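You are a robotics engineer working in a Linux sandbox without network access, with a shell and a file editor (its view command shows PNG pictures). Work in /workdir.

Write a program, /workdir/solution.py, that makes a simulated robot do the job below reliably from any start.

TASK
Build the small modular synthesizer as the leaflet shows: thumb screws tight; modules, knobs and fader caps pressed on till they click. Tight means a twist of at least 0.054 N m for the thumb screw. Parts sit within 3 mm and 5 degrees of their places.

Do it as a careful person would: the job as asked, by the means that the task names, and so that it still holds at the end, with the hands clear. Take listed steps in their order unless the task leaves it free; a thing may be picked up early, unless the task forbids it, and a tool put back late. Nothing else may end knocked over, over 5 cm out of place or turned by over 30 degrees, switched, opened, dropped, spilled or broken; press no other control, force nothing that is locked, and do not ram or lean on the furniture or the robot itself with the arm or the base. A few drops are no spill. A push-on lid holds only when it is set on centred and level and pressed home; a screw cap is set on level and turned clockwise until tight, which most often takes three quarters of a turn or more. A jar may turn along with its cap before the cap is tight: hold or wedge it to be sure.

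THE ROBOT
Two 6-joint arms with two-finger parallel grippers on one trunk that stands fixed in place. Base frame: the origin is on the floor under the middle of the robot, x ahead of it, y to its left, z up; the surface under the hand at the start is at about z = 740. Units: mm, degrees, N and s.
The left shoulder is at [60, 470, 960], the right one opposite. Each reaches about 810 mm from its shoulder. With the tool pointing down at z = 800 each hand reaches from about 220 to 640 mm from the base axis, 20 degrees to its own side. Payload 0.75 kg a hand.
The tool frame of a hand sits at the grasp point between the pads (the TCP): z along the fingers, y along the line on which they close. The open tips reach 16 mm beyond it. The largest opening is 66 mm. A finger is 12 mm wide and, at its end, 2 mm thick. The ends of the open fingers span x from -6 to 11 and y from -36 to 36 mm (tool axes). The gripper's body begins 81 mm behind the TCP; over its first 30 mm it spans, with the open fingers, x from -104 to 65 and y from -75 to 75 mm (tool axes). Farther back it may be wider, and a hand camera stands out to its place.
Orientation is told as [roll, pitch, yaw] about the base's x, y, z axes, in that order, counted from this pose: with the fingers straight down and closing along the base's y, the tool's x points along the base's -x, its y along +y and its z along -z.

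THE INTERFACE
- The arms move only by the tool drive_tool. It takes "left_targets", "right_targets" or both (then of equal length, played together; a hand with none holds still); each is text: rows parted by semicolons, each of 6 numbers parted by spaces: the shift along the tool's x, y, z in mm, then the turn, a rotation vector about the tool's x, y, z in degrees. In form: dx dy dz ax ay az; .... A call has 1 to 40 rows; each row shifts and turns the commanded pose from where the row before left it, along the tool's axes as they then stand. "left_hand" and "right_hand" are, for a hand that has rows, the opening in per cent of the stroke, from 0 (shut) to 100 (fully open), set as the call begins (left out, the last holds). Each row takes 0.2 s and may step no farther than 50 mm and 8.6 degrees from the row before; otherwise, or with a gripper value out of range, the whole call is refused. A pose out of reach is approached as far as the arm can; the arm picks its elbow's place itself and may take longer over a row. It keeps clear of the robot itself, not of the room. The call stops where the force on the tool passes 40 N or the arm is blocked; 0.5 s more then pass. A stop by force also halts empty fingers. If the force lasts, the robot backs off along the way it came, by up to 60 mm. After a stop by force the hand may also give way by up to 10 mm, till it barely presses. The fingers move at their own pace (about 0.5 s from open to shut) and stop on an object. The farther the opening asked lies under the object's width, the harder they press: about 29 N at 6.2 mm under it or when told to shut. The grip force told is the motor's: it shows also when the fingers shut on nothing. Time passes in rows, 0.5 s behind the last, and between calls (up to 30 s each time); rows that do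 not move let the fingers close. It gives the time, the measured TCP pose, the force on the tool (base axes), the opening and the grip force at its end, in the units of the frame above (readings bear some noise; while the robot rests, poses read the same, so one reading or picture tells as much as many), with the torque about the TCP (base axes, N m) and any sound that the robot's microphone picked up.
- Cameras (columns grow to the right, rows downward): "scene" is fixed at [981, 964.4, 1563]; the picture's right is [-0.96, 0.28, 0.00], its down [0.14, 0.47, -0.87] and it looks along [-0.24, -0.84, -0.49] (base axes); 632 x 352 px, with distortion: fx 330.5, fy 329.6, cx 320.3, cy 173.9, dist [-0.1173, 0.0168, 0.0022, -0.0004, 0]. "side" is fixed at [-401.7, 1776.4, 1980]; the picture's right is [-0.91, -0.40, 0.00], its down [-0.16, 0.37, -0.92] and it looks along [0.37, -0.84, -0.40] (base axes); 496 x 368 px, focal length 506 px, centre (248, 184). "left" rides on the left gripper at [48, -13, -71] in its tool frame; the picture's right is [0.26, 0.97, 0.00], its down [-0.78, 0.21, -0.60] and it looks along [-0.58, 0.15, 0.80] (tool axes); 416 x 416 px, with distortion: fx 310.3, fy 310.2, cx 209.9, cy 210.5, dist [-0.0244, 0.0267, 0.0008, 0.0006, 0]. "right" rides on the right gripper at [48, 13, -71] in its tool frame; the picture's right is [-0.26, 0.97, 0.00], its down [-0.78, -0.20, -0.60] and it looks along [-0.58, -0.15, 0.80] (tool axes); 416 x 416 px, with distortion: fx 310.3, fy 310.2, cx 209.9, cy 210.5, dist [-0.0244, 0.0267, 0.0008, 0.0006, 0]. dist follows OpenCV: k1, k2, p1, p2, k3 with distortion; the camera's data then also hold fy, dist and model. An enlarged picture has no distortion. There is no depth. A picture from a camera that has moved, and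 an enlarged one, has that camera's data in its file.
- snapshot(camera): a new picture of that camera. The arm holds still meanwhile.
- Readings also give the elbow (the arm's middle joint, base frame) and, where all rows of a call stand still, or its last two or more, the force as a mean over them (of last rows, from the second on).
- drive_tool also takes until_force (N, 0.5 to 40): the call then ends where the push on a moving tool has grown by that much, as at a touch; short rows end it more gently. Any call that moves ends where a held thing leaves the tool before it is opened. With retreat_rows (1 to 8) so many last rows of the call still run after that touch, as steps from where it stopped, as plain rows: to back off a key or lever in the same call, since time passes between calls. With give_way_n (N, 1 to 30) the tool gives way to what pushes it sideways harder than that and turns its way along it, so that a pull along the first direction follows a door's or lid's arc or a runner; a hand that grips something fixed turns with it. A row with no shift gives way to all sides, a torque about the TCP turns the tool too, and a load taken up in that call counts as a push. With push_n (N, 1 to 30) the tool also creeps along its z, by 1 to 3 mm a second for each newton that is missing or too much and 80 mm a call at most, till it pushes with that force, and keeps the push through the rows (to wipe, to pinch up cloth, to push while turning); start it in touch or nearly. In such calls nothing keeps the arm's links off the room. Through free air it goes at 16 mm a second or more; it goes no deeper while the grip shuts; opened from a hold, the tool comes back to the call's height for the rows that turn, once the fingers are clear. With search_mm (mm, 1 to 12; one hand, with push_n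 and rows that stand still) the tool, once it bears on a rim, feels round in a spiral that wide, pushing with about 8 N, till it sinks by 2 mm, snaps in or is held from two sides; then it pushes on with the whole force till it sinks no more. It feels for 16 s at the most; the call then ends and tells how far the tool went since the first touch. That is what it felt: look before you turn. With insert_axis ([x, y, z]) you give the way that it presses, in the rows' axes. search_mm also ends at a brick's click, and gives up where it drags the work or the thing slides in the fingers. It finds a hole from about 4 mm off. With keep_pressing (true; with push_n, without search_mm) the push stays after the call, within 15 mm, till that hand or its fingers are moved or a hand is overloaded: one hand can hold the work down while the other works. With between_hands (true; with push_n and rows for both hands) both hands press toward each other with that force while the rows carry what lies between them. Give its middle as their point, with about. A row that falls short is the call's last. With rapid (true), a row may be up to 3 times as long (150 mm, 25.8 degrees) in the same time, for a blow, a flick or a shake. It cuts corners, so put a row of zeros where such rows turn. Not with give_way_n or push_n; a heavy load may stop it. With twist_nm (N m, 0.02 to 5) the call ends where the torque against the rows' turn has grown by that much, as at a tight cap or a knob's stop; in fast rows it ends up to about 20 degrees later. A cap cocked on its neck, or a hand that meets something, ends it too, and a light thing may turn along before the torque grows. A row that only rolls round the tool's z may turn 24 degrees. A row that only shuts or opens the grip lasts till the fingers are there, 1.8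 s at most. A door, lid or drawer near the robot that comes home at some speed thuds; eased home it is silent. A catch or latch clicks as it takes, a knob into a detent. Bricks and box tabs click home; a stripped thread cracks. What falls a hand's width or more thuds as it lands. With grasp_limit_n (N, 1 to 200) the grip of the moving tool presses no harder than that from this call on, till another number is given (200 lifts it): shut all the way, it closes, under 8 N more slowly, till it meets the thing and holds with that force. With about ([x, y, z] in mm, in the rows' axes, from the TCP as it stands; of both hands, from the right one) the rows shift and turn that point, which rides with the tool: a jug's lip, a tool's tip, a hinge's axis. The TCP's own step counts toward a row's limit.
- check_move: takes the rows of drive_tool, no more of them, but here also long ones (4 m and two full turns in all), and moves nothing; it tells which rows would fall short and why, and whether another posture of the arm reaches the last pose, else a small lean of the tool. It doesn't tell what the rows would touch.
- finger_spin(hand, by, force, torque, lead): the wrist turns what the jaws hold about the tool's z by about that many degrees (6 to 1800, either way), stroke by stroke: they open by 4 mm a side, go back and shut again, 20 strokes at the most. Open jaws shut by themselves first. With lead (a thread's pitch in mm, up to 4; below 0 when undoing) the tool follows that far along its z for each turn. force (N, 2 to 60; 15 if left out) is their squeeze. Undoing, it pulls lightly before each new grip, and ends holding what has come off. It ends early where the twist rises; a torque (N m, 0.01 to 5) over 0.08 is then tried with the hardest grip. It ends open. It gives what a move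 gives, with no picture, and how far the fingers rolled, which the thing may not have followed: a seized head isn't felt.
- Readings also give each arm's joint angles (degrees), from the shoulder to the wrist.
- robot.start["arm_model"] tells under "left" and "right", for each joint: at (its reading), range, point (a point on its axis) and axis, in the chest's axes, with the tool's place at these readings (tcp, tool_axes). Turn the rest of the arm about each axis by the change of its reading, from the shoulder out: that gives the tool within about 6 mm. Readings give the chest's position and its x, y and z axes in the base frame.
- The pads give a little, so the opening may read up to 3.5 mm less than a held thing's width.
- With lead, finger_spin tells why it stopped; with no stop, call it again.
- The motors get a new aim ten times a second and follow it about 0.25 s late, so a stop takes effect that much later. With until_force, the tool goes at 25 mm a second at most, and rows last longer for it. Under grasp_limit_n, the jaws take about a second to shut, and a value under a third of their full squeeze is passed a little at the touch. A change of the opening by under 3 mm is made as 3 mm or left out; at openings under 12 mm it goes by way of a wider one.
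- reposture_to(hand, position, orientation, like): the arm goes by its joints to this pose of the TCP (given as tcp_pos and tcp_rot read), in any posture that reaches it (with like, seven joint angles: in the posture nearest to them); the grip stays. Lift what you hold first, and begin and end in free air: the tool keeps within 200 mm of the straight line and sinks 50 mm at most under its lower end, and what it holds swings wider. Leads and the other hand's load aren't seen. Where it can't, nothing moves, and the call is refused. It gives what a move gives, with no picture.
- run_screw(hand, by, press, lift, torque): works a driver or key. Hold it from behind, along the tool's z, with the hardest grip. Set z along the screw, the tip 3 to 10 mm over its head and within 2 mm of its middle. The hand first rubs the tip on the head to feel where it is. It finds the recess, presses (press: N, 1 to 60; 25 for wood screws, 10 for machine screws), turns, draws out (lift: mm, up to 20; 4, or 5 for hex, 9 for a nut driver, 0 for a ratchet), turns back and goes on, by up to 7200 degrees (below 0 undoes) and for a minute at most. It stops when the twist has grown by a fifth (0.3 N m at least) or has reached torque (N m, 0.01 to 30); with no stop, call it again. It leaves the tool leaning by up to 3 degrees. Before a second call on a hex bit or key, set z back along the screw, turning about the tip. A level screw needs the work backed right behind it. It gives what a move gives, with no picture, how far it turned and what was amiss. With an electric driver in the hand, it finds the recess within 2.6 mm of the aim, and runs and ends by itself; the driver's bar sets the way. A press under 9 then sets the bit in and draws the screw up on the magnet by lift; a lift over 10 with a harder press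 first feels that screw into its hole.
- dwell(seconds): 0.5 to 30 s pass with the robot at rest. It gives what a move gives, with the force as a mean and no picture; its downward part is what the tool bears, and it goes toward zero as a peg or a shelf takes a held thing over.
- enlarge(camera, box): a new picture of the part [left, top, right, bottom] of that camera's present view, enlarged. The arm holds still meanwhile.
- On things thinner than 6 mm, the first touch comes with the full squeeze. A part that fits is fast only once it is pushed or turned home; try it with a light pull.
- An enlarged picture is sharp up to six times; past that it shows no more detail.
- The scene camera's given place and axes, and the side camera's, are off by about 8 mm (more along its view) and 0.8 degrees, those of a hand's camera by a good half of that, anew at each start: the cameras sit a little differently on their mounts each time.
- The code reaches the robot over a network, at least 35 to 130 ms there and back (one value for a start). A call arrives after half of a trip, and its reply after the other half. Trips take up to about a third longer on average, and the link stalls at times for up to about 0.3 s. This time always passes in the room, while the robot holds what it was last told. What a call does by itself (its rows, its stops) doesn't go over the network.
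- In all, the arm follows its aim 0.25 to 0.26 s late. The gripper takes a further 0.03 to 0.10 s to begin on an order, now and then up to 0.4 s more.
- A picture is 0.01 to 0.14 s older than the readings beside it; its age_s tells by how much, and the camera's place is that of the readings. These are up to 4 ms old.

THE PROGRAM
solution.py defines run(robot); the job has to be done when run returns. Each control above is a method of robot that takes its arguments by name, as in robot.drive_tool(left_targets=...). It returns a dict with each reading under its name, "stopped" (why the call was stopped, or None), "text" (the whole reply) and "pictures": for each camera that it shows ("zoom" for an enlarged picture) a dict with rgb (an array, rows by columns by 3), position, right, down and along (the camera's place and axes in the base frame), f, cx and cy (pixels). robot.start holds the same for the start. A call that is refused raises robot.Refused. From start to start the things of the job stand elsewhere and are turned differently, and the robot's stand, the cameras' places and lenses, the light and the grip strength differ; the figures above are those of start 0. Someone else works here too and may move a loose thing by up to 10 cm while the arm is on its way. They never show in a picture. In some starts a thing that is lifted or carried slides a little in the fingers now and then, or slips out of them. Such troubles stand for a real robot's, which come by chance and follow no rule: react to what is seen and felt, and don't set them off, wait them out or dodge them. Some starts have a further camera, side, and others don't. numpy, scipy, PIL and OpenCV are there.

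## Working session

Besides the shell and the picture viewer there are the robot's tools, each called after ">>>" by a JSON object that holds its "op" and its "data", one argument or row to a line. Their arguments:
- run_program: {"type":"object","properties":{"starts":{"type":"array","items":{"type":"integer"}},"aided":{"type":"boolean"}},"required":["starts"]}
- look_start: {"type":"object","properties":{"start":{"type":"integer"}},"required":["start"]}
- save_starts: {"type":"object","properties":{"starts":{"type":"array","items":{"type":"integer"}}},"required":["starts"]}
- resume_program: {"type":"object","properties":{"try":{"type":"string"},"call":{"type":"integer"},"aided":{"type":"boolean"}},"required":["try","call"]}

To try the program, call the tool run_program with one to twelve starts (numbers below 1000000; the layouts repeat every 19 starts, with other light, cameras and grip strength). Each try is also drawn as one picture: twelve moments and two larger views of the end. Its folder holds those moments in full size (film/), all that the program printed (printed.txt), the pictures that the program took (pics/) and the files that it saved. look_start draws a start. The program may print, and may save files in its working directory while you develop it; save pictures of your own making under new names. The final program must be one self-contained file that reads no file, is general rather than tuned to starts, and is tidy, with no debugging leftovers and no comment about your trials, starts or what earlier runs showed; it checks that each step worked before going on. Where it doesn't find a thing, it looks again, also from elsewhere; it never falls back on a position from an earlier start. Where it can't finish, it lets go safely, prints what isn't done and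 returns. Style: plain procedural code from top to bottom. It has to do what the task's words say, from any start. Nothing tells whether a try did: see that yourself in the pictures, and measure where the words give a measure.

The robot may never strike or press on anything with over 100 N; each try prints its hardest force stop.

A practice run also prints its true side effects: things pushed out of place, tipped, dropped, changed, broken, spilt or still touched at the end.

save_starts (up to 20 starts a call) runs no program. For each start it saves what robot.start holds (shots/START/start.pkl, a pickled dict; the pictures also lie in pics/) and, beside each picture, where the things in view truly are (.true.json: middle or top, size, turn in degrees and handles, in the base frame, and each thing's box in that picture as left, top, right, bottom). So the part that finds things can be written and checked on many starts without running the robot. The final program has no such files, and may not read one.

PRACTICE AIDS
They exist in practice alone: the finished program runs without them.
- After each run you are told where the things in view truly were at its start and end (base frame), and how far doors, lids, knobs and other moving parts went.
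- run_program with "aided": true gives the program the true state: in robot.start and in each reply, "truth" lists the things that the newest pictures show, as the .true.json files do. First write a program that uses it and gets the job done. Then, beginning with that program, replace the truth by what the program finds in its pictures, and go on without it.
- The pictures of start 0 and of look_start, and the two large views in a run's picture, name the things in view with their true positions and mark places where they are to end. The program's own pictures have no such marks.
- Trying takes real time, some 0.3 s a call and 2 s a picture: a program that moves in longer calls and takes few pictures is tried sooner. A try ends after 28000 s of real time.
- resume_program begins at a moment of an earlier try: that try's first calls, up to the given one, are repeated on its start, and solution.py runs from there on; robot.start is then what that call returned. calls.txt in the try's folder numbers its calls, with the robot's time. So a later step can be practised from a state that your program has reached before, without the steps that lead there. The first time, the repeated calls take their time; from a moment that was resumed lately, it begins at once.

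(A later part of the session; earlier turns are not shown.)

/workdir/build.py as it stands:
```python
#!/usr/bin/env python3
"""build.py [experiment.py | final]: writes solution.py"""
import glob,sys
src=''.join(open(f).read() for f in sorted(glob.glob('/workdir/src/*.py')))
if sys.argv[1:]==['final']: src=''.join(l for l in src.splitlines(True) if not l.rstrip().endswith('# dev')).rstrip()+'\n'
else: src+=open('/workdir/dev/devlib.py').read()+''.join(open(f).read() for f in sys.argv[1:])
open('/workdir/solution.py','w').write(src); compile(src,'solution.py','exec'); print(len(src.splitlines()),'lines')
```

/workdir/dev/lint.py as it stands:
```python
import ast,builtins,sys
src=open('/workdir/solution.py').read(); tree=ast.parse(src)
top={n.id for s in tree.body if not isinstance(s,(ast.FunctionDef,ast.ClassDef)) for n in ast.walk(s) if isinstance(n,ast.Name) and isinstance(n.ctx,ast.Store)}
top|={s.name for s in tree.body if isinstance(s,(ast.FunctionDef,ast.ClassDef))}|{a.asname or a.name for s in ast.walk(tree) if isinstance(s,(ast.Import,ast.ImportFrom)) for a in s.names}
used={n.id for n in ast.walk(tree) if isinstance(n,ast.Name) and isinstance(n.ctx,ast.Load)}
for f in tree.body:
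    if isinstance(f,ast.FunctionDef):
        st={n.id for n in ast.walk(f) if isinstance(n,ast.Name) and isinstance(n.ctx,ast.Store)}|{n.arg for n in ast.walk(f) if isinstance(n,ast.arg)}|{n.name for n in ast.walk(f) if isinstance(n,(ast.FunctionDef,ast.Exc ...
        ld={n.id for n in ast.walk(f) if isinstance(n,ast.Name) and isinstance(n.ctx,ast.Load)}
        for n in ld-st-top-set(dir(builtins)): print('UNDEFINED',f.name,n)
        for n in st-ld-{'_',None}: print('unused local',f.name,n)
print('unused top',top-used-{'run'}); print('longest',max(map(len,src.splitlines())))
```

```bash
cd /workdir; python3 build.py final && python3 dev/lint.py; cp solution.py final_046.py; rm -rf src_046; cp -r src src_046; awk 'length>140' solution.py | wc -l; grep -n -i -E "\blog\(|checkpoint|DEV\b|open\(|truth" solution.py | head; sed -n 1,20p solution.py; df -h /workdir | tail -1
```

```text
2134 lines
unused top set()
longest 140
0
507:    scene, seen = scene_of(known_things(), view), np.log(view.rgb + 12)
512:    tints, tint = (colours_at(seen, pixels) - np.log(PAINT_RGB[paint] + 12))[lit], np.zeros(3)
519:        expected = np.minimum(np.log(np.add(rgb, 12)) + tint, np.log(267))
578:             & (norm(np.log(colours[1] / colours[0]), axis=1) > 0.3))
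592:    change = np.log(edges.beyond / edges.behind)
642:    plainness = np.minimum(norm(np.log(edges.beyond / edges.behind), axis=1), 1)
1038:        grey = np.log(view.rgb.mean(-1) + 25)
1265:            light = np.log(colours_at(view.rgb, pixels).mean(-1) + 12).min(1)
1362:        scene, light = scene_of(known_things(), view), np.log(cv2.blur(view.rgb.mean(-1), (3, 3)) + 12)
1385:            change = np.subtract(*(colours_at(np.log(cv2.blur(view.rgb, (3, 3)) + 12), side) for side in pixels))
"""Builds the small modular synthesizer: cheeks, modules, thumb screws, knobs and fader caps.

Every thing is modelled by a few solids. Their edges are fitted to the pictures of the hand cameras,
which tells where the things are and how far the arms' readings are off. Grasps are planned on that model.
"""
import itertools
from types import SimpleNamespace as Record

import cv2
import numpy as np
from scipy.spatial.distance import cdist
from scipy.spatial.transform import Rotation


class Mishap(Exception):
    """A step didn't work. It may be tried again once the hands are free."""


# ---------------------------------------------------------------- poses

/dev/vda        252G  9.5G   72G  12% /
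```

>>> {"op": "run_program", "data": {
  "starts": [154,156,157,158,161,163,164,165,167,168,169,170]
}}

```text
start 154: the program ran to its end; ended at 2428 s after 1902 calls; force stops 0; side effects: none; picture: runs/046_start154/film.png
truly, at the start (base frame, mm): small synthesizer case middle [520.0, 35.0, 762.0], turned -74.0 degrees; walnut cheek middle [538.0, -255.0, 772.0], turned 0.0 degrees; walnut cheek middle [680.0, -264.0, 768.0], turned 104.0 degrees; oscillator module middle [429.0, 328.0, 773.0], turned 1.0 degrees; filter module middle [562.0, 331.0, 773.0], turned 1.0 degrees; envelope module middle [625.0, 332.0, 773.0], turned 1.0 degrees; mixer module middle [360.0, 326.0, 773.0], turned 1.0 degrees; output module middle [498.0, 329.0, 773.0], turned 1.0 degrees; thumb screw middle [505.0, -213.0, 755.0], turned -9.0 degrees; thumb screw middle [475.0, -219.0, 763.0], turned -90.0 degrees; thumb screw middle [504.0, -249.0, 755.0], turned 54.0 degrees; thumb screw middle [475.0, -291.0, 763.0], turned -90.0 degrees; thumb screw middle [503.0, -337.0, 755.0], turned 42.0 degrees; red topped knob middle [356.0, -322.0, 757.0], turned 177.0 degrees; red topped knob middle [430.0, -284.0, 757.0], turned 42.0 degrees; blue topped knob middle [571.0, -256.0, 757.0], turned -166.0 degrees
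truly, at the end (base frame, mm): small synthesizer case middle [516.0, 33.0, 762.0], turned -74.0 degrees; walnut cheek middle [555.0, -102.0, 771.0], turned -74.0 degrees; walnut cheek middle [478.0, 167.0, 771.0], turned -74.0 degrees; oscillator module middle [490.0, 127.0, 783.0], turned -74.0 degrees; filter module middle [504.0, 75.0, 783.0], turned -74.0 degrees; envelope module middle [518.0, 28.0, 783.0], turned -74.0 degrees; mixer module middle [531.0, -19.0, 783.0], turned -74.0 degrees; output module middle [544.0, -66.0, 783.0], turned -73.0 degrees; thumb screw middle [463.0, 12.0, 788.0], turned 8.0 degrees; thumb screw middle [435.0, 111.0, 788.0], turned -116.0 degrees; thumb screw middle [476.0, -35.0, 788.0], turned 176.0 degrees; thumb screw middle [450.0, 59.0, 788.0], turned -111.0 degrees; thumb screw middle [490.0, -82.0, 788.0], turned 100.0 degrees; red topped knob middle [476.0, 123.0, 797.0], turned 142.0 degrees; red topped knob middle [509.0, 132.0, 797.0], turned 145.0 degrees; blue topped knob middle [491.0, 71.0, 797.0], turned 165.0 degrees
Mishap: the cheek doesn't go in
The synthesizer is built.

start 156: the program ran to its end; ended at 2146 s after 1664 calls; force stops 1, the hardest at 43 N; side effects: none; picture: runs/046_start156/film.png
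truly, at the start (base frame, mm): small synthesizer case middle [446.0, -76.0, 762.0], turned -93.0 degrees; walnut cheek middle [438.0, -355.0, 772.0], turned 0.0 degrees; walnut cheek middle [568.0, -396.0, 763.0], turned -149.0 degrees; oscillator module middle [334.0, 240.0, 773.0], turned 8.0 degrees; filter module middle [466.0, 258.0, 773.0], turned 8.0 degrees; envelope module middle [529.0, 267.0, 773.0], turned 8.0 degrees; mixer module middle [266.0, 230.0, 773.0], turned 8.0 degrees; output module middle [403.0, 249.0, 773.0], turned 8.0 degrees; thumb screw middle [375.0, -283.0, 763.0], turned -90.0 degrees; thumb screw middle [375.0, -319.0, 763.0], turned -90.0 degrees; thumb screw middle [375.0, -355.0, 763.0], turned -90.0 degrees; thumb screw middle [375.0, -391.0, 763.0], turned -90.0 degrees; thumb screw middle [375.0, -427.0, 763.0], turned -90.0 degrees; red topped knob middle [247.0, -468.0, 748.0], turned 43.0 degrees; red topped knob middle [330.0, -384.0, 757.0], turned 152.0 degrees; blue topped knob middle [265.0, -430.0, 757.0], turned -90.0 degrees
truly, at the end (base frame, mm): small synthesizer case middle [442.0, -77.0, 762.0], turned -93.0 degrees; walnut cheek middle [436.0, -217.0, 771.0], turned -93.0 degrees; walnut cheek middle [449.0, 63.0, 771.0], turned 87.0 degrees; oscillator module middle [446.0, 21.0, 783.0], turned -92.0 degrees; filter module middle [444.0, -33.0, 783.0], turned -92.0 degrees; envelope module middle [442.0, -82.0, 783.0], turned -93.0 degrees; mixer module middle [439.0, -131.0, 783.0], turned -93.0 degrees; output module middle [437.0, -179.0, 783.0], turned -93.0 degrees; thumb screw middle [389.0, 23.0, 788.0], turned -85.0 degrees; thumb screw middle [387.0, -31.0, 788.0], turned -5.0 degrees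; thumb screw middle [385.0, -79.0, 788.0], turned -64.0 degrees; thumb screw middle [382.0, -128.0, 788.0], turned 142.0 degrees; red topped knob middle [432.0, 21.0, 797.0], turned 112.0 degrees; red topped knob middle [466.0, 20.0, 797.0], turned 65.0 degrees; blue topped knob middle [430.0, -33.0, 797.0], turned 48.0 degrees; blue topped knob middle [464.0, -34.0, 797.0], turned -30.0 degrees
Mishap: the yellow module slipped out of the fingers
Mishap: stopped in row 3 (left hand): the force on the tool passed its limit at 43 N (the readings are from after the stop); the commanded pose is now the measured one
Mishap: the yellow module isn't fast
Mishap: a place is out of reach
The synthesizer is built.

start 157: the program ran to its end; ended at 2155 s after 1620 calls; force stops 0; side effects: none; picture: runs/046_start157/film.png
truly, at the start (base frame, mm): small synthesizer case middle [451.0, 83.0, 762.0], turned -80.0 degrees; walnut cheek middle [488.0, -205.0, 772.0], turned 0.0 degrees; walnut cheek middle [630.0, -243.0, 763.0], turned -20.0 degrees; oscillator module middle [385.0, 350.0, 773.0], turned 1.0 degrees; filter module middle [518.0, 353.0, 773.0], turned 1.0 degrees; envelope module middle [642.0, 443.0, 759.0], turned 179.0 degrees; mixer module middle [316.0, 349.0, 773.0], turned 1.0 degrees; output module middle [454.0, 352.0, 773.0], turned 1.0 degrees; thumb screw middle [425.0, -133.0, 763.0], turned -90.0 degrees; thumb screw middle [425.0, -169.0, 763.0], turned -90.0 degrees; thumb screw middle [425.0, -205.0, 763.0], turned -90.0 degrees; thumb screw middle [425.0, -241.0, 763.0], turned -90.0 degrees; thumb screw middle [425.0, -277.0, 763.0], turned -90.0 degrees; red topped knob middle [315.0, -180.0, 757.0],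 turned -90.0 degrees; red topped knob middle [370.0, -230.0, 757.0], turned -90.0 degrees; blue topped knob middle [548.0, -318.0, 748.0], turned -4.0 degrees
truly, at the end (base frame, mm): small synthesizer case middle [447.0, 83.0, 762.0], turned -81.0 degrees; walnut cheek middle [470.0, -56.0, 771.0], turned 99.0 degrees; walnut cheek middle [425.0, 221.0, 771.0], turned 99.0 degrees; oscillator module middle [432.0, 179.0, 783.0], turned -81.0 degrees; filter module middle [441.0, 126.0, 783.0], turned -80.0 degrees; envelope module middle [448.0, 78.0, 783.0], turned -81.0 degrees; mixer module middle [456.0, 29.0, 783.0], turned -80.0 degrees; output module middle [464.0, -19.0, 783.0], turned -81.0 degrees; thumb screw middle [384.0, 117.0, 788.0], turned -124.0 degrees; thumb screw middle [392.0, 69.0, 788.0], turned -176.0 degrees; thumb screw middle [400.0, 20.0, 788.0], turned -11.0 degrees; red topped knob middle [452.0, 182.0, 796.0], turned -153.0 degrees; red topped knob middle [418.0, 177.0, 796.0], turned -176.0 degrees; blue topped knob middle [427.0, 123.0, 797.0], turned 153.0 degrees; blue topped knob middle [460.0, 129.0, 797.0], turned -119.0 degrees; yellow topped knob middle [468.0, 81.0, 797.0], turned 48.0 degrees
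The synthesizer is built.

start 158: the program ran to its end; ended at 2485 s after 1913 calls; force stops 0; side effects: none; picture: runs/046_start158/film.png
truly, at the start (base frame, mm): small synthesizer case middle [443.0, 78.0, 762.0], turned -84.0 degrees; walnut cheek middle [438.0, -205.0, 772.0], turned 0.0 degrees; walnut cheek middle [575.0, -242.0, 768.0], turned 131.0 degrees; oscillator module middle [329.0, 360.0, 773.0], turned 0.0 degrees; filter module middle [462.0, 360.0, 773.0], turned 0.0 degrees; envelope module middle [616.0, 388.0, 759.0], turned 16.0 degrees; mixer module middle [260.0, 360.0, 773.0], turned 0.0 degrees; output module middle [398.0, 360.0, 773.0], turned 0.0 degrees; thumb screw middle [375.0, -133.0, 763.0], turned -90.0 degrees; thumb screw middle [375.0, -169.0, 763.0], turned -90.0 degrees; thumb screw middle [375.0, -205.0, 763.0], turned -90.0 degrees; thumb screw middle [406.0, -171.0, 756.0], turned -7.0 degrees; thumb screw middle [401.0, -285.0, 756.0], turned 123.0 degrees; red topped knob middle [284.0, -319.0, 748.0], turned 26.0 degrees; red topped knob middle [320.0, -230.0, 757.0], turned -90.0 degrees; blue topped knob middle [473.0, -235.0, 757.0], turned -136.0 degrees
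truly, at the end (base frame, mm): small synthesizer case middle [438.0, 79.0, 762.0], turned -84.0 degrees; walnut cheek middle [451.0, -61.0, 771.0], turned 96.0 degrees; walnut cheek middle [424.0, 219.0, 771.0], turned -84.0 degrees; oscillator module middle [428.0, 177.0, 783.0], turned -84.0 degrees; filter module middle [433.0, 123.0, 783.0], turned -84.0 degrees; envelope module middle [438.0, 74.0, 783.0], turned -84.0 degrees; mixer module middle [443.0, 26.0, 783.0], turned -84.0 degrees; output module middle [448.0, -23.0, 783.0], turned -84.0 degrees; thumb screw middle [377.0, 117.0, 788.0], turned -106.0 degrees; thumb screw middle [381.0, 69.0, 788.0], turned -159.0 degrees; thumb screw middle [386.0, 20.0, 788.0], turned 139.0 degrees; thumb screw middle [391.0, -28.0, 788.0], turned 55.0 degrees; red topped knob middle [414.0, 175.0, 797.0], turned 0.0 degrees; red topped knob middle [448.0, 179.0, 797.0], turned 14.0 degrees; blue topped knob middle [420.0, 122.0, 797.0], turned -4.0 degrees; blue topped knob middle [453.0, 125.0, 797.0], turned -20.0 degrees
Mishap: the blue module isn't fast
Mishap: the screw doesn't go into the rack
Mishap: the screw doesn't go into the rack
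The synthesizer is built.

start 161: the program ran to its end; ended at 898 s after 671 calls; force stops 0; side effects: none; picture: runs/046_start161/film.png
truly, at the start (base frame, mm): small synthesizer case middle [492.0, 145.0, 762.0], turned -87.0 degrees; walnut cheek middle [488.0, -155.0, 772.0], turned 0.0 degrees; walnut cheek middle [621.0, -158.0, 763.0], turned 15.0 degrees; oscillator module middle [375.0, 406.0, 773.0], turned 3.0 degrees; filter module middle [508.0, 412.0, 773.0], turned 3.0 degrees; envelope module middle [596.0, 513.0, 759.0], turned -88.0 degrees; mixer module middle [306.0, 403.0, 773.0], turned 3.0 degrees; output module middle [444.0, 409.0, 773.0], turned 3.0 degrees; thumb screw middle [446.0, -76.0, 756.0], turned 155.0 degrees; thumb screw middle [455.0, -216.0, 756.0], turned -131.0 degrees; thumb screw middle [457.0, -116.0, 756.0], turned -141.0 degrees; thumb screw middle [425.0, -191.0, 763.0], turned -90.0 degrees; thumb screw middle [425.0, -227.0, 763.0], turned -90.0 degrees; red topped knob middle [302.0, -154.0, 757.0], turned 0.0 degrees; red topped knob middle [370.0, -180.0, 757.0], turned -90.0 degrees; blue topped knob middle [310.0, -264.0, 748.0], turned 106.0 degrees
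truly, at the end (base frame, mm): small synthesizer case middle [487.0, 147.0, 762.0], turned -87.0 degrees; walnut cheek middle [494.0, 7.0, 771.0], turned -87.0 degrees; walnut cheek middle [481.0, 287.0, 771.0], turned 93.0 degrees; oscillator module middle [482.0, 245.0, 783.0], turned -87.0 degrees; filter module middle [485.0, 191.0, 783.0], turned -88.0 degrees; envelope module middle [487.0, 142.0, 783.0], turned -87.0 degrees; mixer module middle [283.0, 430.0, 761.0], turned 88.0 degrees; output module middle [444.0, 410.0, 773.0], turned 2.0 degrees; thumb screw middle [447.0, -75.0, 755.0], turned 22.0 degrees; thumb screw middle [453.0, -219.0, 755.0], turned -98.0 degrees; thumb screw middle [455.0, -119.0, 755.0], turned -107.0 degrees; thumb screw middle [424.0, -191.0, 763.0], turned -90.0 degrees; thumb screw middle [424.0, -227.0, 763.0], turned -90.0 degrees; red topped knob middle [301.0, -154.0, 757.0], turned 0.0 degrees; red topped knob middle [369.0, -180.0, 757.0], turned -90.0 degrees; blue topped knob middle [369.0, -80.0, 757.0], turned -90.0 degrees
Mishap: the cheek slipped out of the fingers
Mishap: the cheek slipped out of the fingers
Mishap: the red module slipped out of the fingers
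Mishap: the green module slipped out of the fingers
Mishap: the grasp of the green module failed
Mishap: the grasp of the green module failed
Mishap: the grasp of the green module failed
Mishap: the grasp of the green module failed
Not done: green module, white module, screw, screw, screw, screw, screw, red knob, red knob, blue knob, blue knob, yellow knob, white knob, cap, cap

start 163: the program ran to its end; ended at 2442 s after 1918 calls; force stops 0; side effects: none; picture: runs/046_start163/film.png
truly, at the start (base frame, mm): small synthesizer case middle [460.0, 87.0, 762.0], turned -94.0 degrees; walnut cheek middle [438.0, -205.0, 772.0], turned 0.0 degrees; walnut cheek middle [560.0, -196.0, 748.0], turned -1.0 degrees; oscillator module middle [329.0, 360.0, 773.0], turned 0.0 degrees; filter module middle [462.0, 360.0, 773.0], turned 0.0 degrees; envelope module middle [526.0, 360.0, 773.0], turned 0.0 degrees; mixer module middle [260.0, 360.0, 773.0], turned 0.0 degrees; output module middle [398.0, 360.0, 773.0], turned 0.0 degrees; thumb screw middle [375.0, -133.0, 763.0], turned -90.0 degrees; thumb screw middle [404.0, -165.0, 756.0], turned -73.0 degrees; thumb screw middle [344.0, -247.0, 756.0], turned 115.0 degrees; thumb screw middle [403.0, -127.0, 756.0], turned 103.0 degrees; thumb screw middle [375.0, -277.0, 763.0], turned -90.0 degrees; red topped knob middle [251.0, -193.0, 757.0], turned 19.0 degrees; red topped knob middle [320.0, -230.0, 757.0], turned -90.0 degrees; blue topped knob middle [516.0, -318.0, 748.0], turned -180.0 degrees
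truly, at the end (base frame, mm): small synthesizer case middle [455.0, 88.0, 762.0], turned -95.0 degrees; walnut cheek middle [444.0, -52.0, 771.0], turned 85.0 degrees; walnut cheek middle [466.0, 228.0, 771.0], turned -95.0 degrees; oscillator module middle [462.0, 185.0, 783.0], turned -95.0 degrees; filter module middle [458.0, 131.0, 783.0], turned -95.0 degrees; envelope module middle [454.0, 83.0, 783.0], turned -95.0 degrees; mixer module middle [450.0, 34.0, 783.0], turned -94.0 degrees; output module middle [446.0, -15.0, 783.0], turned -95.0 degrees; thumb screw middle [406.0, 189.0, 788.0], turned -180.0 degrees; thumb screw middle [397.0, 87.0, 788.0], turned 106.0 degrees; thumb screw middle [390.0, -10.0, 788.0], turned 142.0 degrees; thumb screw middle [393.0, 39.0, 788.0], turned 121.0 degrees; thumb screw middle [401.0, 136.0, 788.0], turned 16.0 degrees; red topped knob middle [482.0, 183.0, 797.0], turned 78.0 degrees; red topped knob middle [448.0, 186.0, 797.0], turned -9.0 degrees; blue topped knob middle [444.0, 132.0, 797.0], turned -146.0 degrees
The synthesizer is built.

start 164: the program ran to its end; ended at 2393 s after 1753 calls; force stops 0; side effects: none; picture: runs/046_start164/film.png
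truly, at the start (base frame, mm): small synthesizer case middle [450.0, 23.0, 762.0], turned -82.0 degrees; walnut cheek middle [438.0, -255.0, 772.0], turned 0.0 degrees; walnut cheek middle [591.0, -271.0, 763.0], turned -152.0 degrees; oscillator module middle [333.0, 362.0, 773.0], turned -8.0 degrees; filter module middle [465.0, 343.0, 773.0], turned -8.0 degrees; envelope module middle [528.0, 334.0, 773.0], turned -8.0 degrees; mixer module middle [265.0, 372.0, 773.0], turned -8.0 degrees; output module middle [402.0, 352.0, 773.0], turned -8.0 degrees; green fader cap middle [476.0, -373.0, 749.0], turned -84.0 degrees; knob board middle [380.0, -255.0, 750.0], turned -90.0 degrees; yellow plug middle [671.0, -416.0, 751.0], turned 0.0 degrees; yellow patch lead middle [691.0, -310.0, 748.0]; yellow plug middle [711.0, -416.0, 751.0], turned 0.0 degrees; black cable mat middle [730.0, -335.0, 742.0], turned -90.0 degrees; module holder middle [399.0, 353.0, 757.0], turned -8.0 degrees; green plug middle [749.0, -416.0, 751.0], turned 0.0 degrees
truly, at the end (base frame, mm): small synthesizer case middle [443.0, 23.0, 762.0], turned -82.0 degrees; walnut cheek middle [461.0, -116.0, 771.0], turned -82.0 degrees; walnut cheek middle [424.0, 162.0, 771.0], turned -82.0 degrees; oscillator module middle [430.0, 119.0, 783.0], turned -82.0 degrees; filter module middle [437.0, 66.0, 783.0], turned -82.0 degrees; envelope module middle [444.0, 18.0, 783.0], turned -82.0 degrees; mixer module middle [450.0, -31.0, 783.0], turned -82.0 degrees; output module middle [457.0, -79.0, 783.0], turned -82.0 degrees; thumb screw middle [394.0, -38.0, 788.0], turned -146.0 degrees; thumb screw middle [387.0, 10.0, 788.0], turned 165.0 degrees; thumb screw middle [381.0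, 59.0, 788.0], turned 54.0 degrees; red topped knob middle [450.0, 122.0, 797.0], turned 32.0 degrees; red topped knob middle [416.0, 118.0, 797.0], turned -89.0 degrees; blue topped knob middle [423.0, 64.0, 797.0], turned -91.0 degrees; blue topped knob middle [457.0, 69.0, 797.0], turned -1.0 degrees; yellow topped knob middle [463.0, 20.0, 797.0], turned 119.0 degrees
Mishap: the white knob couldn't be grasped where it lay
Mishap: the white knob couldn't be grasped where it lay
Mishap: stopped in row 6 (right hand): the held thing left the tool; the commanded pose is now the measured one
Mishap: the white knob couldn't be grasped where it lay
Mishap: stopped in row 6 (right hand): the held thing left the tool; the commanded pose is now the measured one
Mishap: the white knob couldn't be grasped where it lay
Mishap: the white knob couldn't be grasped where it lay
Mishap: stopped in row 1 (right hand): the held thing left the tool; the commanded pose is now the measured one
Mishap: stopped in row 1 (right hand): the held thing left the tool; the commanded pose is now the measured one
Mishap: the white knob couldn't be grasped where it lay
Not done: white knob, cap, cap

start 165: the program ran to its end; ended at 1977 s after 1222 calls; force stops 1, the hardest at 46 N; side effects: none; picture: runs/046_start165/film.png
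truly, at the start (base frame, mm): small synthesizer case middle [419.0, -81.0, 762.0], turned -90.0 degrees; walnut cheek middle [488.0, -355.0, 772.0], turned 0.0 degrees; walnut cheek middle [635.0, -302.0, 763.0], turned -178.0 degrees; oscillator module middle [376.0, 241.0, 773.0], turned 9.0 degrees; filter module middle [507.0, 262.0, 773.0], turned 9.0 degrees; envelope module middle [630.0, 339.0, 759.0], turned -142.0 degrees; mixer module middle [308.0, 230.0, 773.0], turned 9.0 degrees; output module middle [444.0, 252.0, 773.0], turned 9.0 degrees; thumb screw middle [455.0, -363.0, 755.0], turned 80.0 degrees; thumb screw middle [454.0, -285.0, 755.0], turned 68.0 degrees; thumb screw middle [404.0, -360.0, 755.0], turned -168.0 degrees; thumb screw middle [425.0, -391.0, 763.0], turned -90.0 degrees; thumb screw middle [406.0, -430.0, 756.0], turned -8.0 degrees; red topped knob middle [315.0, -330.0, 757.0], turned -90.0 degrees; red topped knob middle [370.0, -380.0, 757.0], turned -90.0 degrees; blue topped knob middle [365.0, -482.0, 748.0], turned 166.0 degrees
truly, at the end (base frame, mm): small synthesizer case middle [419.0, -81.0, 762.0], turned -90.0 degrees; walnut cheek middle [420.0, -222.0, 771.0], turned -90.0 degrees; walnut cheek middle [359.0, 226.0, 811.0], turned 90.0 degrees; oscillator module middle [376.0, 241.0, 773.0], turned 9.0 degrees; filter module middle [507.0, 262.0, 773.0], turned 9.0 degrees; envelope module middle [630.0, 339.0, 759.0], turned -142.0 degrees; mixer module middle [290.0, 228.0, 773.0], turned 1.0 degrees; output module middle [444.0, 252.0, 773.0], turned 9.0 degrees; thumb screw middle [454.0, -363.0, 755.0], turned 80.0 degrees; thumb screw middle [453.0, -285.0, 755.0], turned 68.0 degrees; thumb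 screw middle [402.0, -360.0, 755.0], turned -168.0 degrees; thumb screw middle [424.0, -391.0, 763.0], turned -90.0 degrees; thumb screw middle [405.0, -430.0, 756.0], turned -8.0 degrees; red topped knob middle [314.0, -330.0, 757.0], turned -90.0 degrees; red topped knob middle [369.0, -380.0, 757.0], turned -90.0 degrees; blue topped knob middle [365.0, -482.0, 748.0], turned 166.0 degrees
Mishap: the cheek slipped out of the fingers
Mishap: no cheek is found
Mishap: no cheek is found
Mishap: no cheek is found
Mishap: no cheek is found
Mishap: no cheek is found
Mishap: no cheek is found
Mishap: no cheek is found
Mishap: no cheek is found
Mishap: stopped in row 4 (left hand): the force on the tool passed its limit at 46 N (the readings are from after the stop); the commanded pose is now the measured one
Not done: cheek, red module, blue module, yellow module, green module, white module, screw, screw, screw, screw, screw, red knob, red knob, blue knob, blue knob, yellow knob, white knob, cap, cap

start 167: the program ran to its end; ended at 2328 s after 1733 calls; force stops 0; side effects: none; picture: runs/046_start167/film.png
truly, at the start (base frame, mm): small synthesizer case middle [542.0, -68.0, 762.0], turned -103.0 degrees; walnut cheek middle [538.0, -355.0, 772.0], turned 0.0 degrees; walnut cheek middle [668.0, -433.0, 763.0], turned -149.0 degrees; oscillator module middle [430.0, 187.0, 773.0], turned -2.0 degrees; filter module middle [563.0, 183.0, 773.0], turned -2.0 degrees; envelope module middle [627.0, 181.0, 773.0], turned -2.0 degrees; mixer module middle [361.0, 189.0, 773.0], turned -2.0 degrees; output module middle [499.0, 185.0, 773.0], turned -2.0 degrees; thumb screw middle [475.0, -283.0, 763.0], turned -90.0 degrees; thumb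 screw middle [475.0, -319.0, 763.0], turned -90.0 degrees; thumb screw middle [501.0, -309.0, 756.0], turned -157.0 degrees; thumb screw middle [503.0, -398.0, 756.0], turned -159.0 degrees; thumb screw middle [502.0, -348.0, 756.0], turned 24.0 degrees; red topped knob middle [365.0, -330.0, 757.0], turned -90.0 degrees; red topped knob middle [438.0, -370.0, 757.0], turned -41.0 degrees; blue topped knob middle [365.0, -430.0, 757.0], turned -90.0 degrees
truly, at the end (base frame, mm): small synthesizer case middle [538.0, -68.0, 762.0], turned -103.0 degrees; walnut cheek middle [506.0, -205.0, 771.0], turned -103.0 degrees; walnut cheek middle [571.0, 68.0, 771.0], turned 77.0 degrees; oscillator module middle [561.0, 27.0, 783.0], turned -103.0 degrees; filter module middle [548.0, -26.0, 783.0], turned -103.0 degrees; envelope module middle [537.0, -73.0, 783.0], turned -103.0 degrees; mixer module middle [526.0, -121.0, 783.0], turned -103.0 degrees; output module middle [515.0, -168.0, 783.0], turned -103.0 degrees; thumb screw middle [505.0, 40.0, 788.0], turned 156.0 degrees; thumb screw middle [493.0, -13.0, 788.0], turned 56.0 degrees; thumb screw middle [470.0, -108.0, 788.0], turned -111.0 degrees; thumb screw middle [459.0, -155.0, 788.0], turned -126.0 degrees; thumb screw middle [482.0, -60.0, 788.0], turned -98.0 degrees; red topped knob middle [580.0, 22.0, 797.0], turned 34.0 degrees; red topped knob middle [547.0, 30.0, 797.0], turned -105.0 degrees; blue topped knob middle [535.0, -22.0, 797.0], turned 167.0 degrees
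Mishap: the green module isn't fast
The synthesizer is built.

start 168: the program ran to its end; ended at 2125 s after 1637 calls; force stops 0; side effects: none; picture: runs/046_start168/film.png
truly, at the start (base frame, mm): small synthesizer case middle [498.0, -10.0, 762.0], turned -97.0 degrees; walnut cheek middle [488.0, -305.0, 772.0], turned 0.0 degrees; walnut cheek middle [652.0, -310.0, 763.0], turned -162.0 degrees; oscillator module middle [384.0, 270.0, 773.0], turned 4.0 degrees; filter module middle [516.0, 279.0, 773.0], turned 4.0 degrees; envelope module middle [580.0, 284.0, 773.0], turned 4.0 degrees; mixer module middle [315.0, 265.0, 773.0], turned 4.0 degrees; output module middle [453.0, 275.0, 773.0], turned 4.0 degrees; thumb screw middle [449.0, -230.0, 756.0], turned -173.0 degrees; thumb screw middle [425.0, -269.0, 763.0], turned -90.0 degrees; thumb screw middle [459.0, -344.0, 756.0], turned -70.0 degrees; thumb screw middle [425.0, -341.0, 763.0], turned -90.0 degrees; thumb screw middle [450.0, -387.0, 756.0], turned 129.0 degrees; red topped knob middle [315.0, -280.0, 757.0], turned -90.0 degrees; red topped knob middle [370.0, -330.0, 757.0], turned -90.0 degrees; blue topped knob middle [360.0, -419.0, 748.0], turned 132.0 degrees
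truly, at the end (base frame, mm): small synthesizer case middle [494.0, -10.0, 762.0], turned -98.0 degrees; walnut cheek middle [475.0, -149.0, 771.0], turned -98.0 degrees; walnut cheek middle [513.0, 129.0, 771.0], turned -98.0 degrees; oscillator module middle [507.0, 86.0, 783.0], turned -98.0 degrees; filter module middle [500.0, 33.0, 783.0], turned -97.0 degrees; envelope module middle [493.0, -15.0, 783.0], turned -98.0 degrees; mixer module middle [487.0, -64.0, 783.0], turned -98.0 degrees; output module middle [480.0, -112.0, 783.0], turned -97.0 degrees; thumb screw middle [437.0, -8.0, 788.0], turned -137.0 degrees; thumb screw middle [450.0, 94.0, 788.0], turned -75.0 degrees; thumb screw middle [430.0, -56.0, 788.0], turned -106.0 degrees; thumb screw middle [443.0, 41.0, 788.0], turned 167.0 degrees; thumb screw middle [424.0, -104.0, 788.0], turned 75.0 degrees; red topped knob middle [527.0, 84.0, 797.0], turned 30.0 degrees; red topped knob middle [493.0, 88.0, 797.0], turned -176.0 degrees; blue topped knob middle [486.0, 35.0, 797.0], turned -139.0 degrees
The synthesizer is built.

start 169: the program ran to its end; ended at 2630 s after 1933 calls; force stops 0; side effects: none; picture: runs/046_start169/film.png
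truly, at the start (base frame, mm): small synthesizer case middle [420.0, -11.0, 762.0], turned -97.0 degrees; walnut cheek middle [438.0, -305.0, 772.0], turned 0.0 degrees; walnut cheek middle [571.0, -286.0, 748.0], turned -9.0 degrees; oscillator module middle [329.0, 279.0, 773.0], turned 15.0 degrees; filter module middle [457.0, 314.0, 773.0], turned 15.0 degrees; envelope module middle [519.0, 330.0, 773.0], turned 15.0 degrees; mixer module middle [262.0, 261.0, 773.0], turned 15.0 degrees; output module middle [395.0, 297.0, 773.0], turned 15.0 degrees; thumb screw middle [403.0, -383.0, 755.0], turned 61.0 degrees; thumb screw middle [398.0, -300.0, 755.0], turned 42.0 degrees; thumb screw middle [400.0, -243.0, 755.0], turned 136.0 degrees; blue topped knob middle [262.0, -273.0, 757.0], turned -117.0 degrees; blue topped knob middle [320.0, -230.0, 757.0], turned -90.0 degrees; yellow topped knob middle [320.0, -380.0, 757.0], turned -90.0 degrees; white topped knob middle [275.0, -186.0, 748.0], turned -174.0 degrees; green fader cap middle [429.0, -421.0, 748.0], turned -95.0 degrees
truly, at the end (base frame, mm): small synthesizer case middle [413.0, -13.0, 762.0], turned -97.0 degrees; walnut cheek middle [398.0, -153.0, 771.0], turned -97.0 degrees; walnut cheek middle [430.0, 127.0, 771.0], turned -97.0 degrees; oscillator module middle [425.0, 84.0, 783.0], turned -97.0 degrees; filter module middle [419.0, 30.0, 783.0], turned -97.0 degrees; envelope module middle [413.0, -18.0, 783.0], turned -96.0 degrees; mixer module middle [407.0, -67.0, 783.0], turned -96.0 degrees; output module middle [402.0, -115.0, 783.0], turned -96.0 degrees; thumb screw middle [368.0, 90.0, 788.0], turned 64.0 degrees; thumb screw middle [345.0, -109.0, 788.0], turned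 46.0 degrees; thumb screw middle [356.0, -12.0, 788.0], turned -134.0 degrees; thumb screw middle [351.0, -60.0, 788.0], turned -151.0 degrees; thumb screw middle [362.0, 37.0, 788.0], turned -106.0 degrees; red topped knob middle [411.0, 85.0, 797.0], turned -36.0 degrees; red topped knob middle [445.0, 81.0, 797.0], turned -120.0 degrees; blue topped knob middle [405.0, 32.0, 796.0], turned -1.0 degrees
Mishap: the grasp of the screw failed
Mishap: the white knob couldn't be grasped where it lay
Mishap: the grasp of the white knob failed
The synthesizer is built.

start 170: the program ran to its end; ended at 2641 s after 2021 calls; force stops 0; side effects: none; picture: runs/046_start170/film.png
truly, at the start (base frame, mm): small synthesizer case middle [468.0, 84.0, 762.0], turned -71.0 degrees; walnut cheek middle [488.0, -205.0, 772.0], turned 0.0 degrees; walnut cheek middle [548.0, -272.0, 772.0], turned -179.0 degrees; oscillator module middle [389.0, 339.0, 773.0], turned 0.0 degrees; filter module middle [522.0, 339.0, 773.0], turned 0.0 degrees; envelope module middle [649.0, 358.0, 764.0], turned 90.0 degrees; mixer module middle [320.0, 340.0, 773.0], turned 0.0 degrees; output module middle [458.0, 339.0, 773.0], turned 0.0 degrees; thumb screw middle [425.0, -133.0, 763.0], turned -90.0 degrees; thumb screw middle [456.0, -125.0, 755.0], turned -46.0 degrees; thumb screw middle [425.0, -205.0, 763.0], turned -90.0 degrees; thumb screw middle [425.0, -241.0, 763.0], turned -90.0 degrees; thumb screw middle [425.0, -277.0, 763.0], turned -90.0 degrees; red topped knob middle [315.0, -180.0, 757.0], turned -90.0 degrees; red topped knob middle [392.0, -207.0, 757.0], turned -83.0 degrees; blue topped knob middle [324.0, -322.0, 748.0], turned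 3.0 degrees
truly, at the end (base frame, mm): small synthesizer case middle [464.0, 84.0, 762.0], turned -71.0 degrees; walnut cheek middle [509.0, -48.0, 771.0], turned -71.0 degrees; walnut cheek middle [419.0, 217.0, 771.0], turned -71.0 degrees; oscillator module middle [432.0, 177.0, 783.0], turned -71.0 degrees; filter module middle [449.0, 126.0, 783.0], turned -71.0 degrees; envelope module middle [465.0, 79.0, 783.0], turned -71.0 degrees; mixer module middle [481.0, 33.0, 783.0], turned -71.0 degrees; output module middle [497.0, -13.0, 783.0], turned -71.0 degrees; thumb screw middle [396.0, 107.0, 788.0], turned -76.0 degrees; thumb screw middle [411.0, 61.0, 788.0], turned -123.0 degrees; thumb screw middle [427.0, 15.0, 788.0], turned -90.0 degrees; red topped knob middle [451.0, 183.0, 797.0], turned -156.0 degrees; red topped knob middle [419.0, 172.0, 797.0], turned 146.0 degrees; blue topped knob middle [436.0, 121.0, 797.0], turned 100.0 degrees; blue topped knob middle [468.0, 132.0, 797.0], turned -143.0 degrees; yellow topped knob middle [484.0, 86.0, 797.0], turned -169.0 degrees
Mishap: the cheek doesn't go in
Mishap: the cheek slipped out of the fingers
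The synthesizer is built.
```

```bash
cd /workdir
ls runs/046_start161 runs/046_start161/film; ls runs/046_start161/pics | wc -l
```

```text
runs/046_start161:
calls.txt
film
film.png
pics
printed.txt
solution.py

runs/046_start161/film:
00_0s.png
01_40s.png
02_75s.png
03_124s.png
04_158s.png
05_226s.png
06_291s.png
07_405s.png
08_499s.png
09_686s.png
10_807s.png
11_898s.png
342
```

View /workdir/runs/046_start161/film.png

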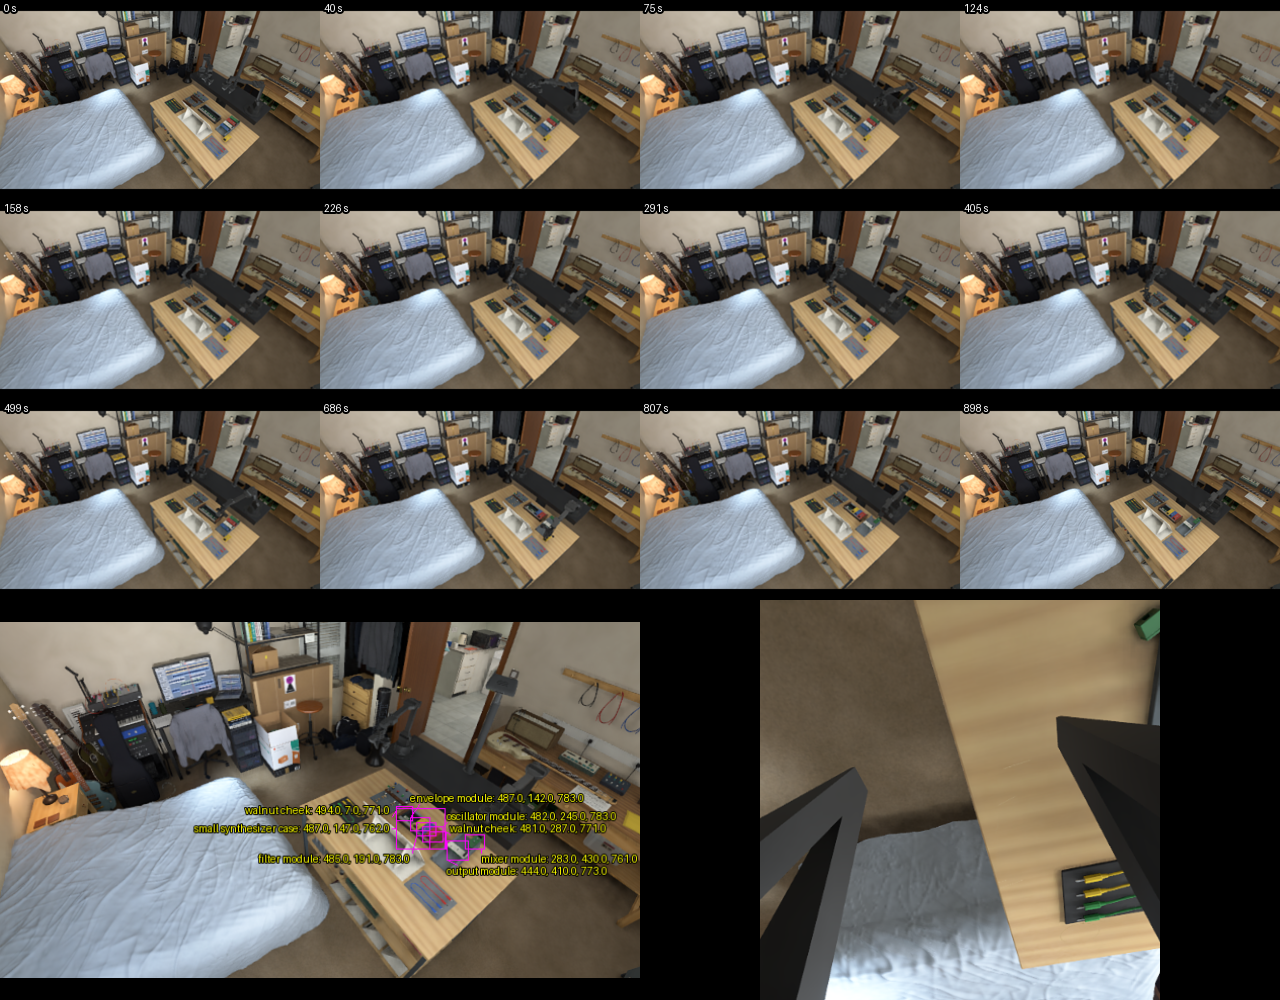

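```bash
cd /workdir && cat m.py | head -20; ls runs/046_start161/pics/*.png | sort -V | tail -32 | xargs -n1 basename | tr '\n' ' '; python3 m.py /tmp/a.png 6 260 $(ls runs/046_start161/pics/*.png | sort -V | tail -24)
```

```text
#!/usr/bin/env python3
"""montage: m.py out cols size files..."""
import sys
from PIL import Image, ImageDraw
out,cols,size=sys.argv[1],int(sys.argv[2]),int(sys.argv[3]); fs=sys.argv[4:]
ims=[Image.open(f).convert('RGB') for f in fs]
h=max(int(size*i.size[1]/i.size[0]) for i in ims)
W=Image.new('RGB',(size*cols,h*((len(fs)+cols-1)//cols)))
for i,(f,im) in enumerate(zip(fs,ims)):
    im=im.resize((size,int(size*im.size[1]/im.size[0])),Image.LANCZOS); ImageDraw.Draw(im).text((2,2),'/'.join(f.split('/')[-3::2]),fill=(255,255,0))
    W.paste(im,((i%cols)*size,(i//cols)*h))
W.save(out)
525_left.png 529_left.png 532_left.png 542_left.png 546_left.png 548_left.png 560_left.png 569_left.png 573_left.png 575_left.png 584_left.png 588_left.png 590_left.png 601_left.png 611_left.png 617_zoom.png 619_zoom.png 622_left.png 636_zoom.png 638_zoom.png 641_left.png 654_zoom.png 656_zoom.png 660_left.png 673_zoom.png 675_zoom.png 678_left.png 691_zoom.png 694_zoom.png 696_left.png 702_right.png 720_left.png 
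```

View /tmp/a.png

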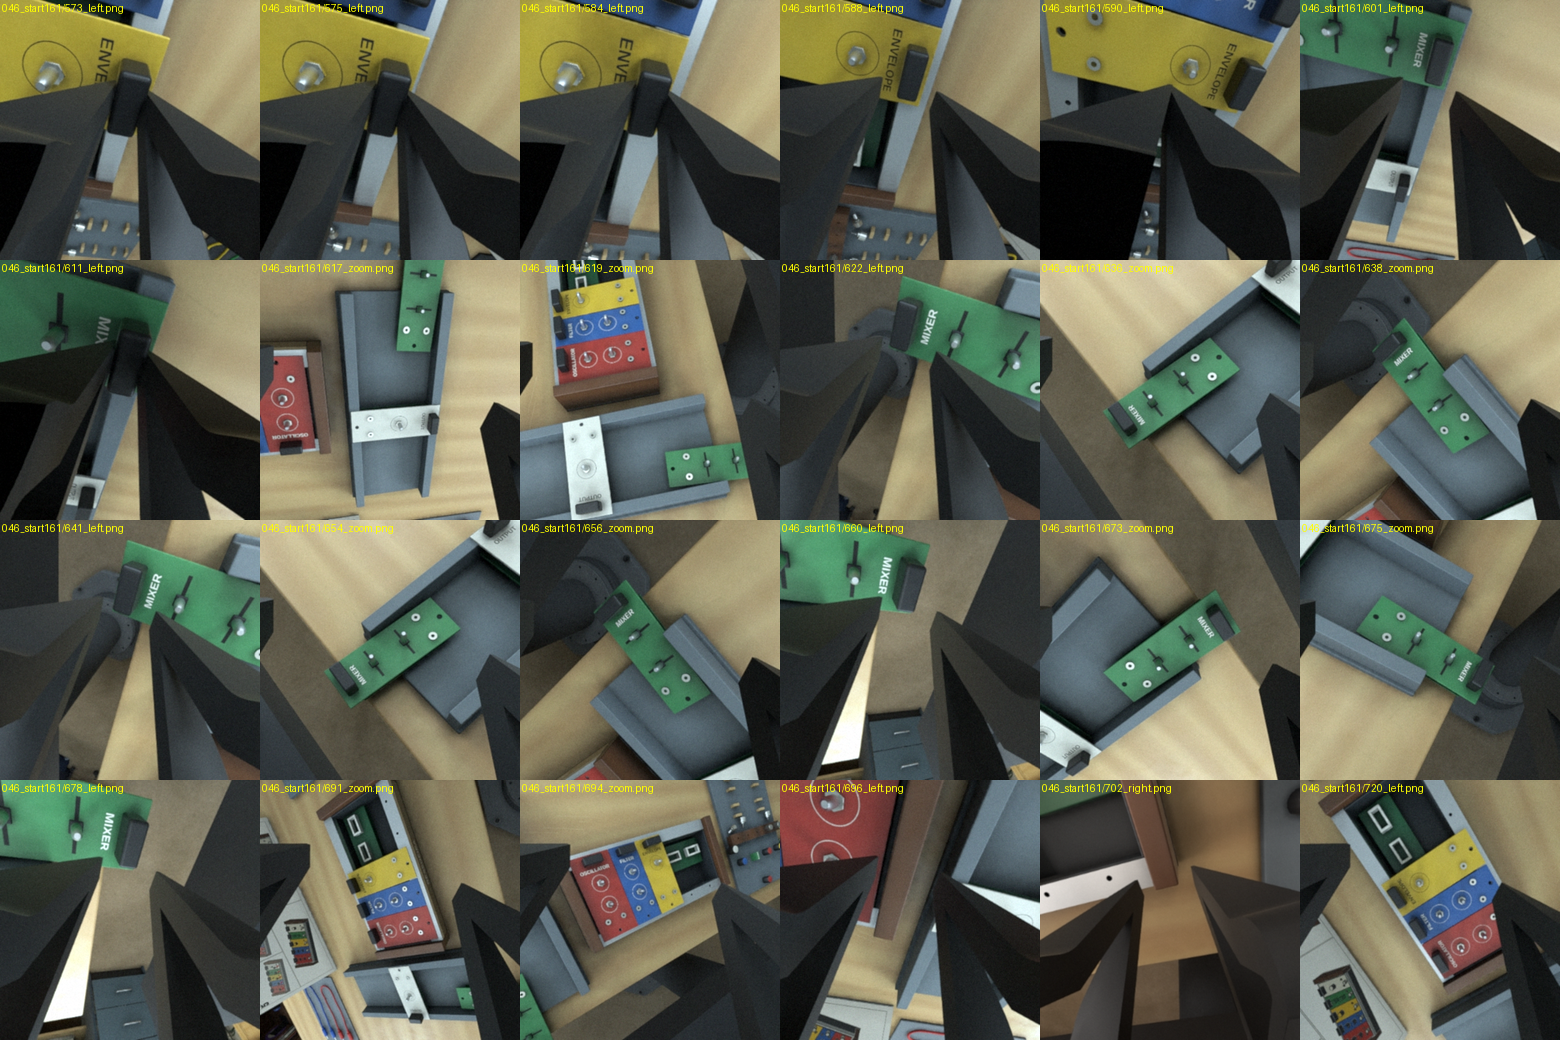

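```bash
cd /workdir
python3 m.py /tmp/a.png 6 260 $(ls runs/046_start164/pics/*.png | sort -V | tail -40 | head -24)
```

```text
(no output)
```

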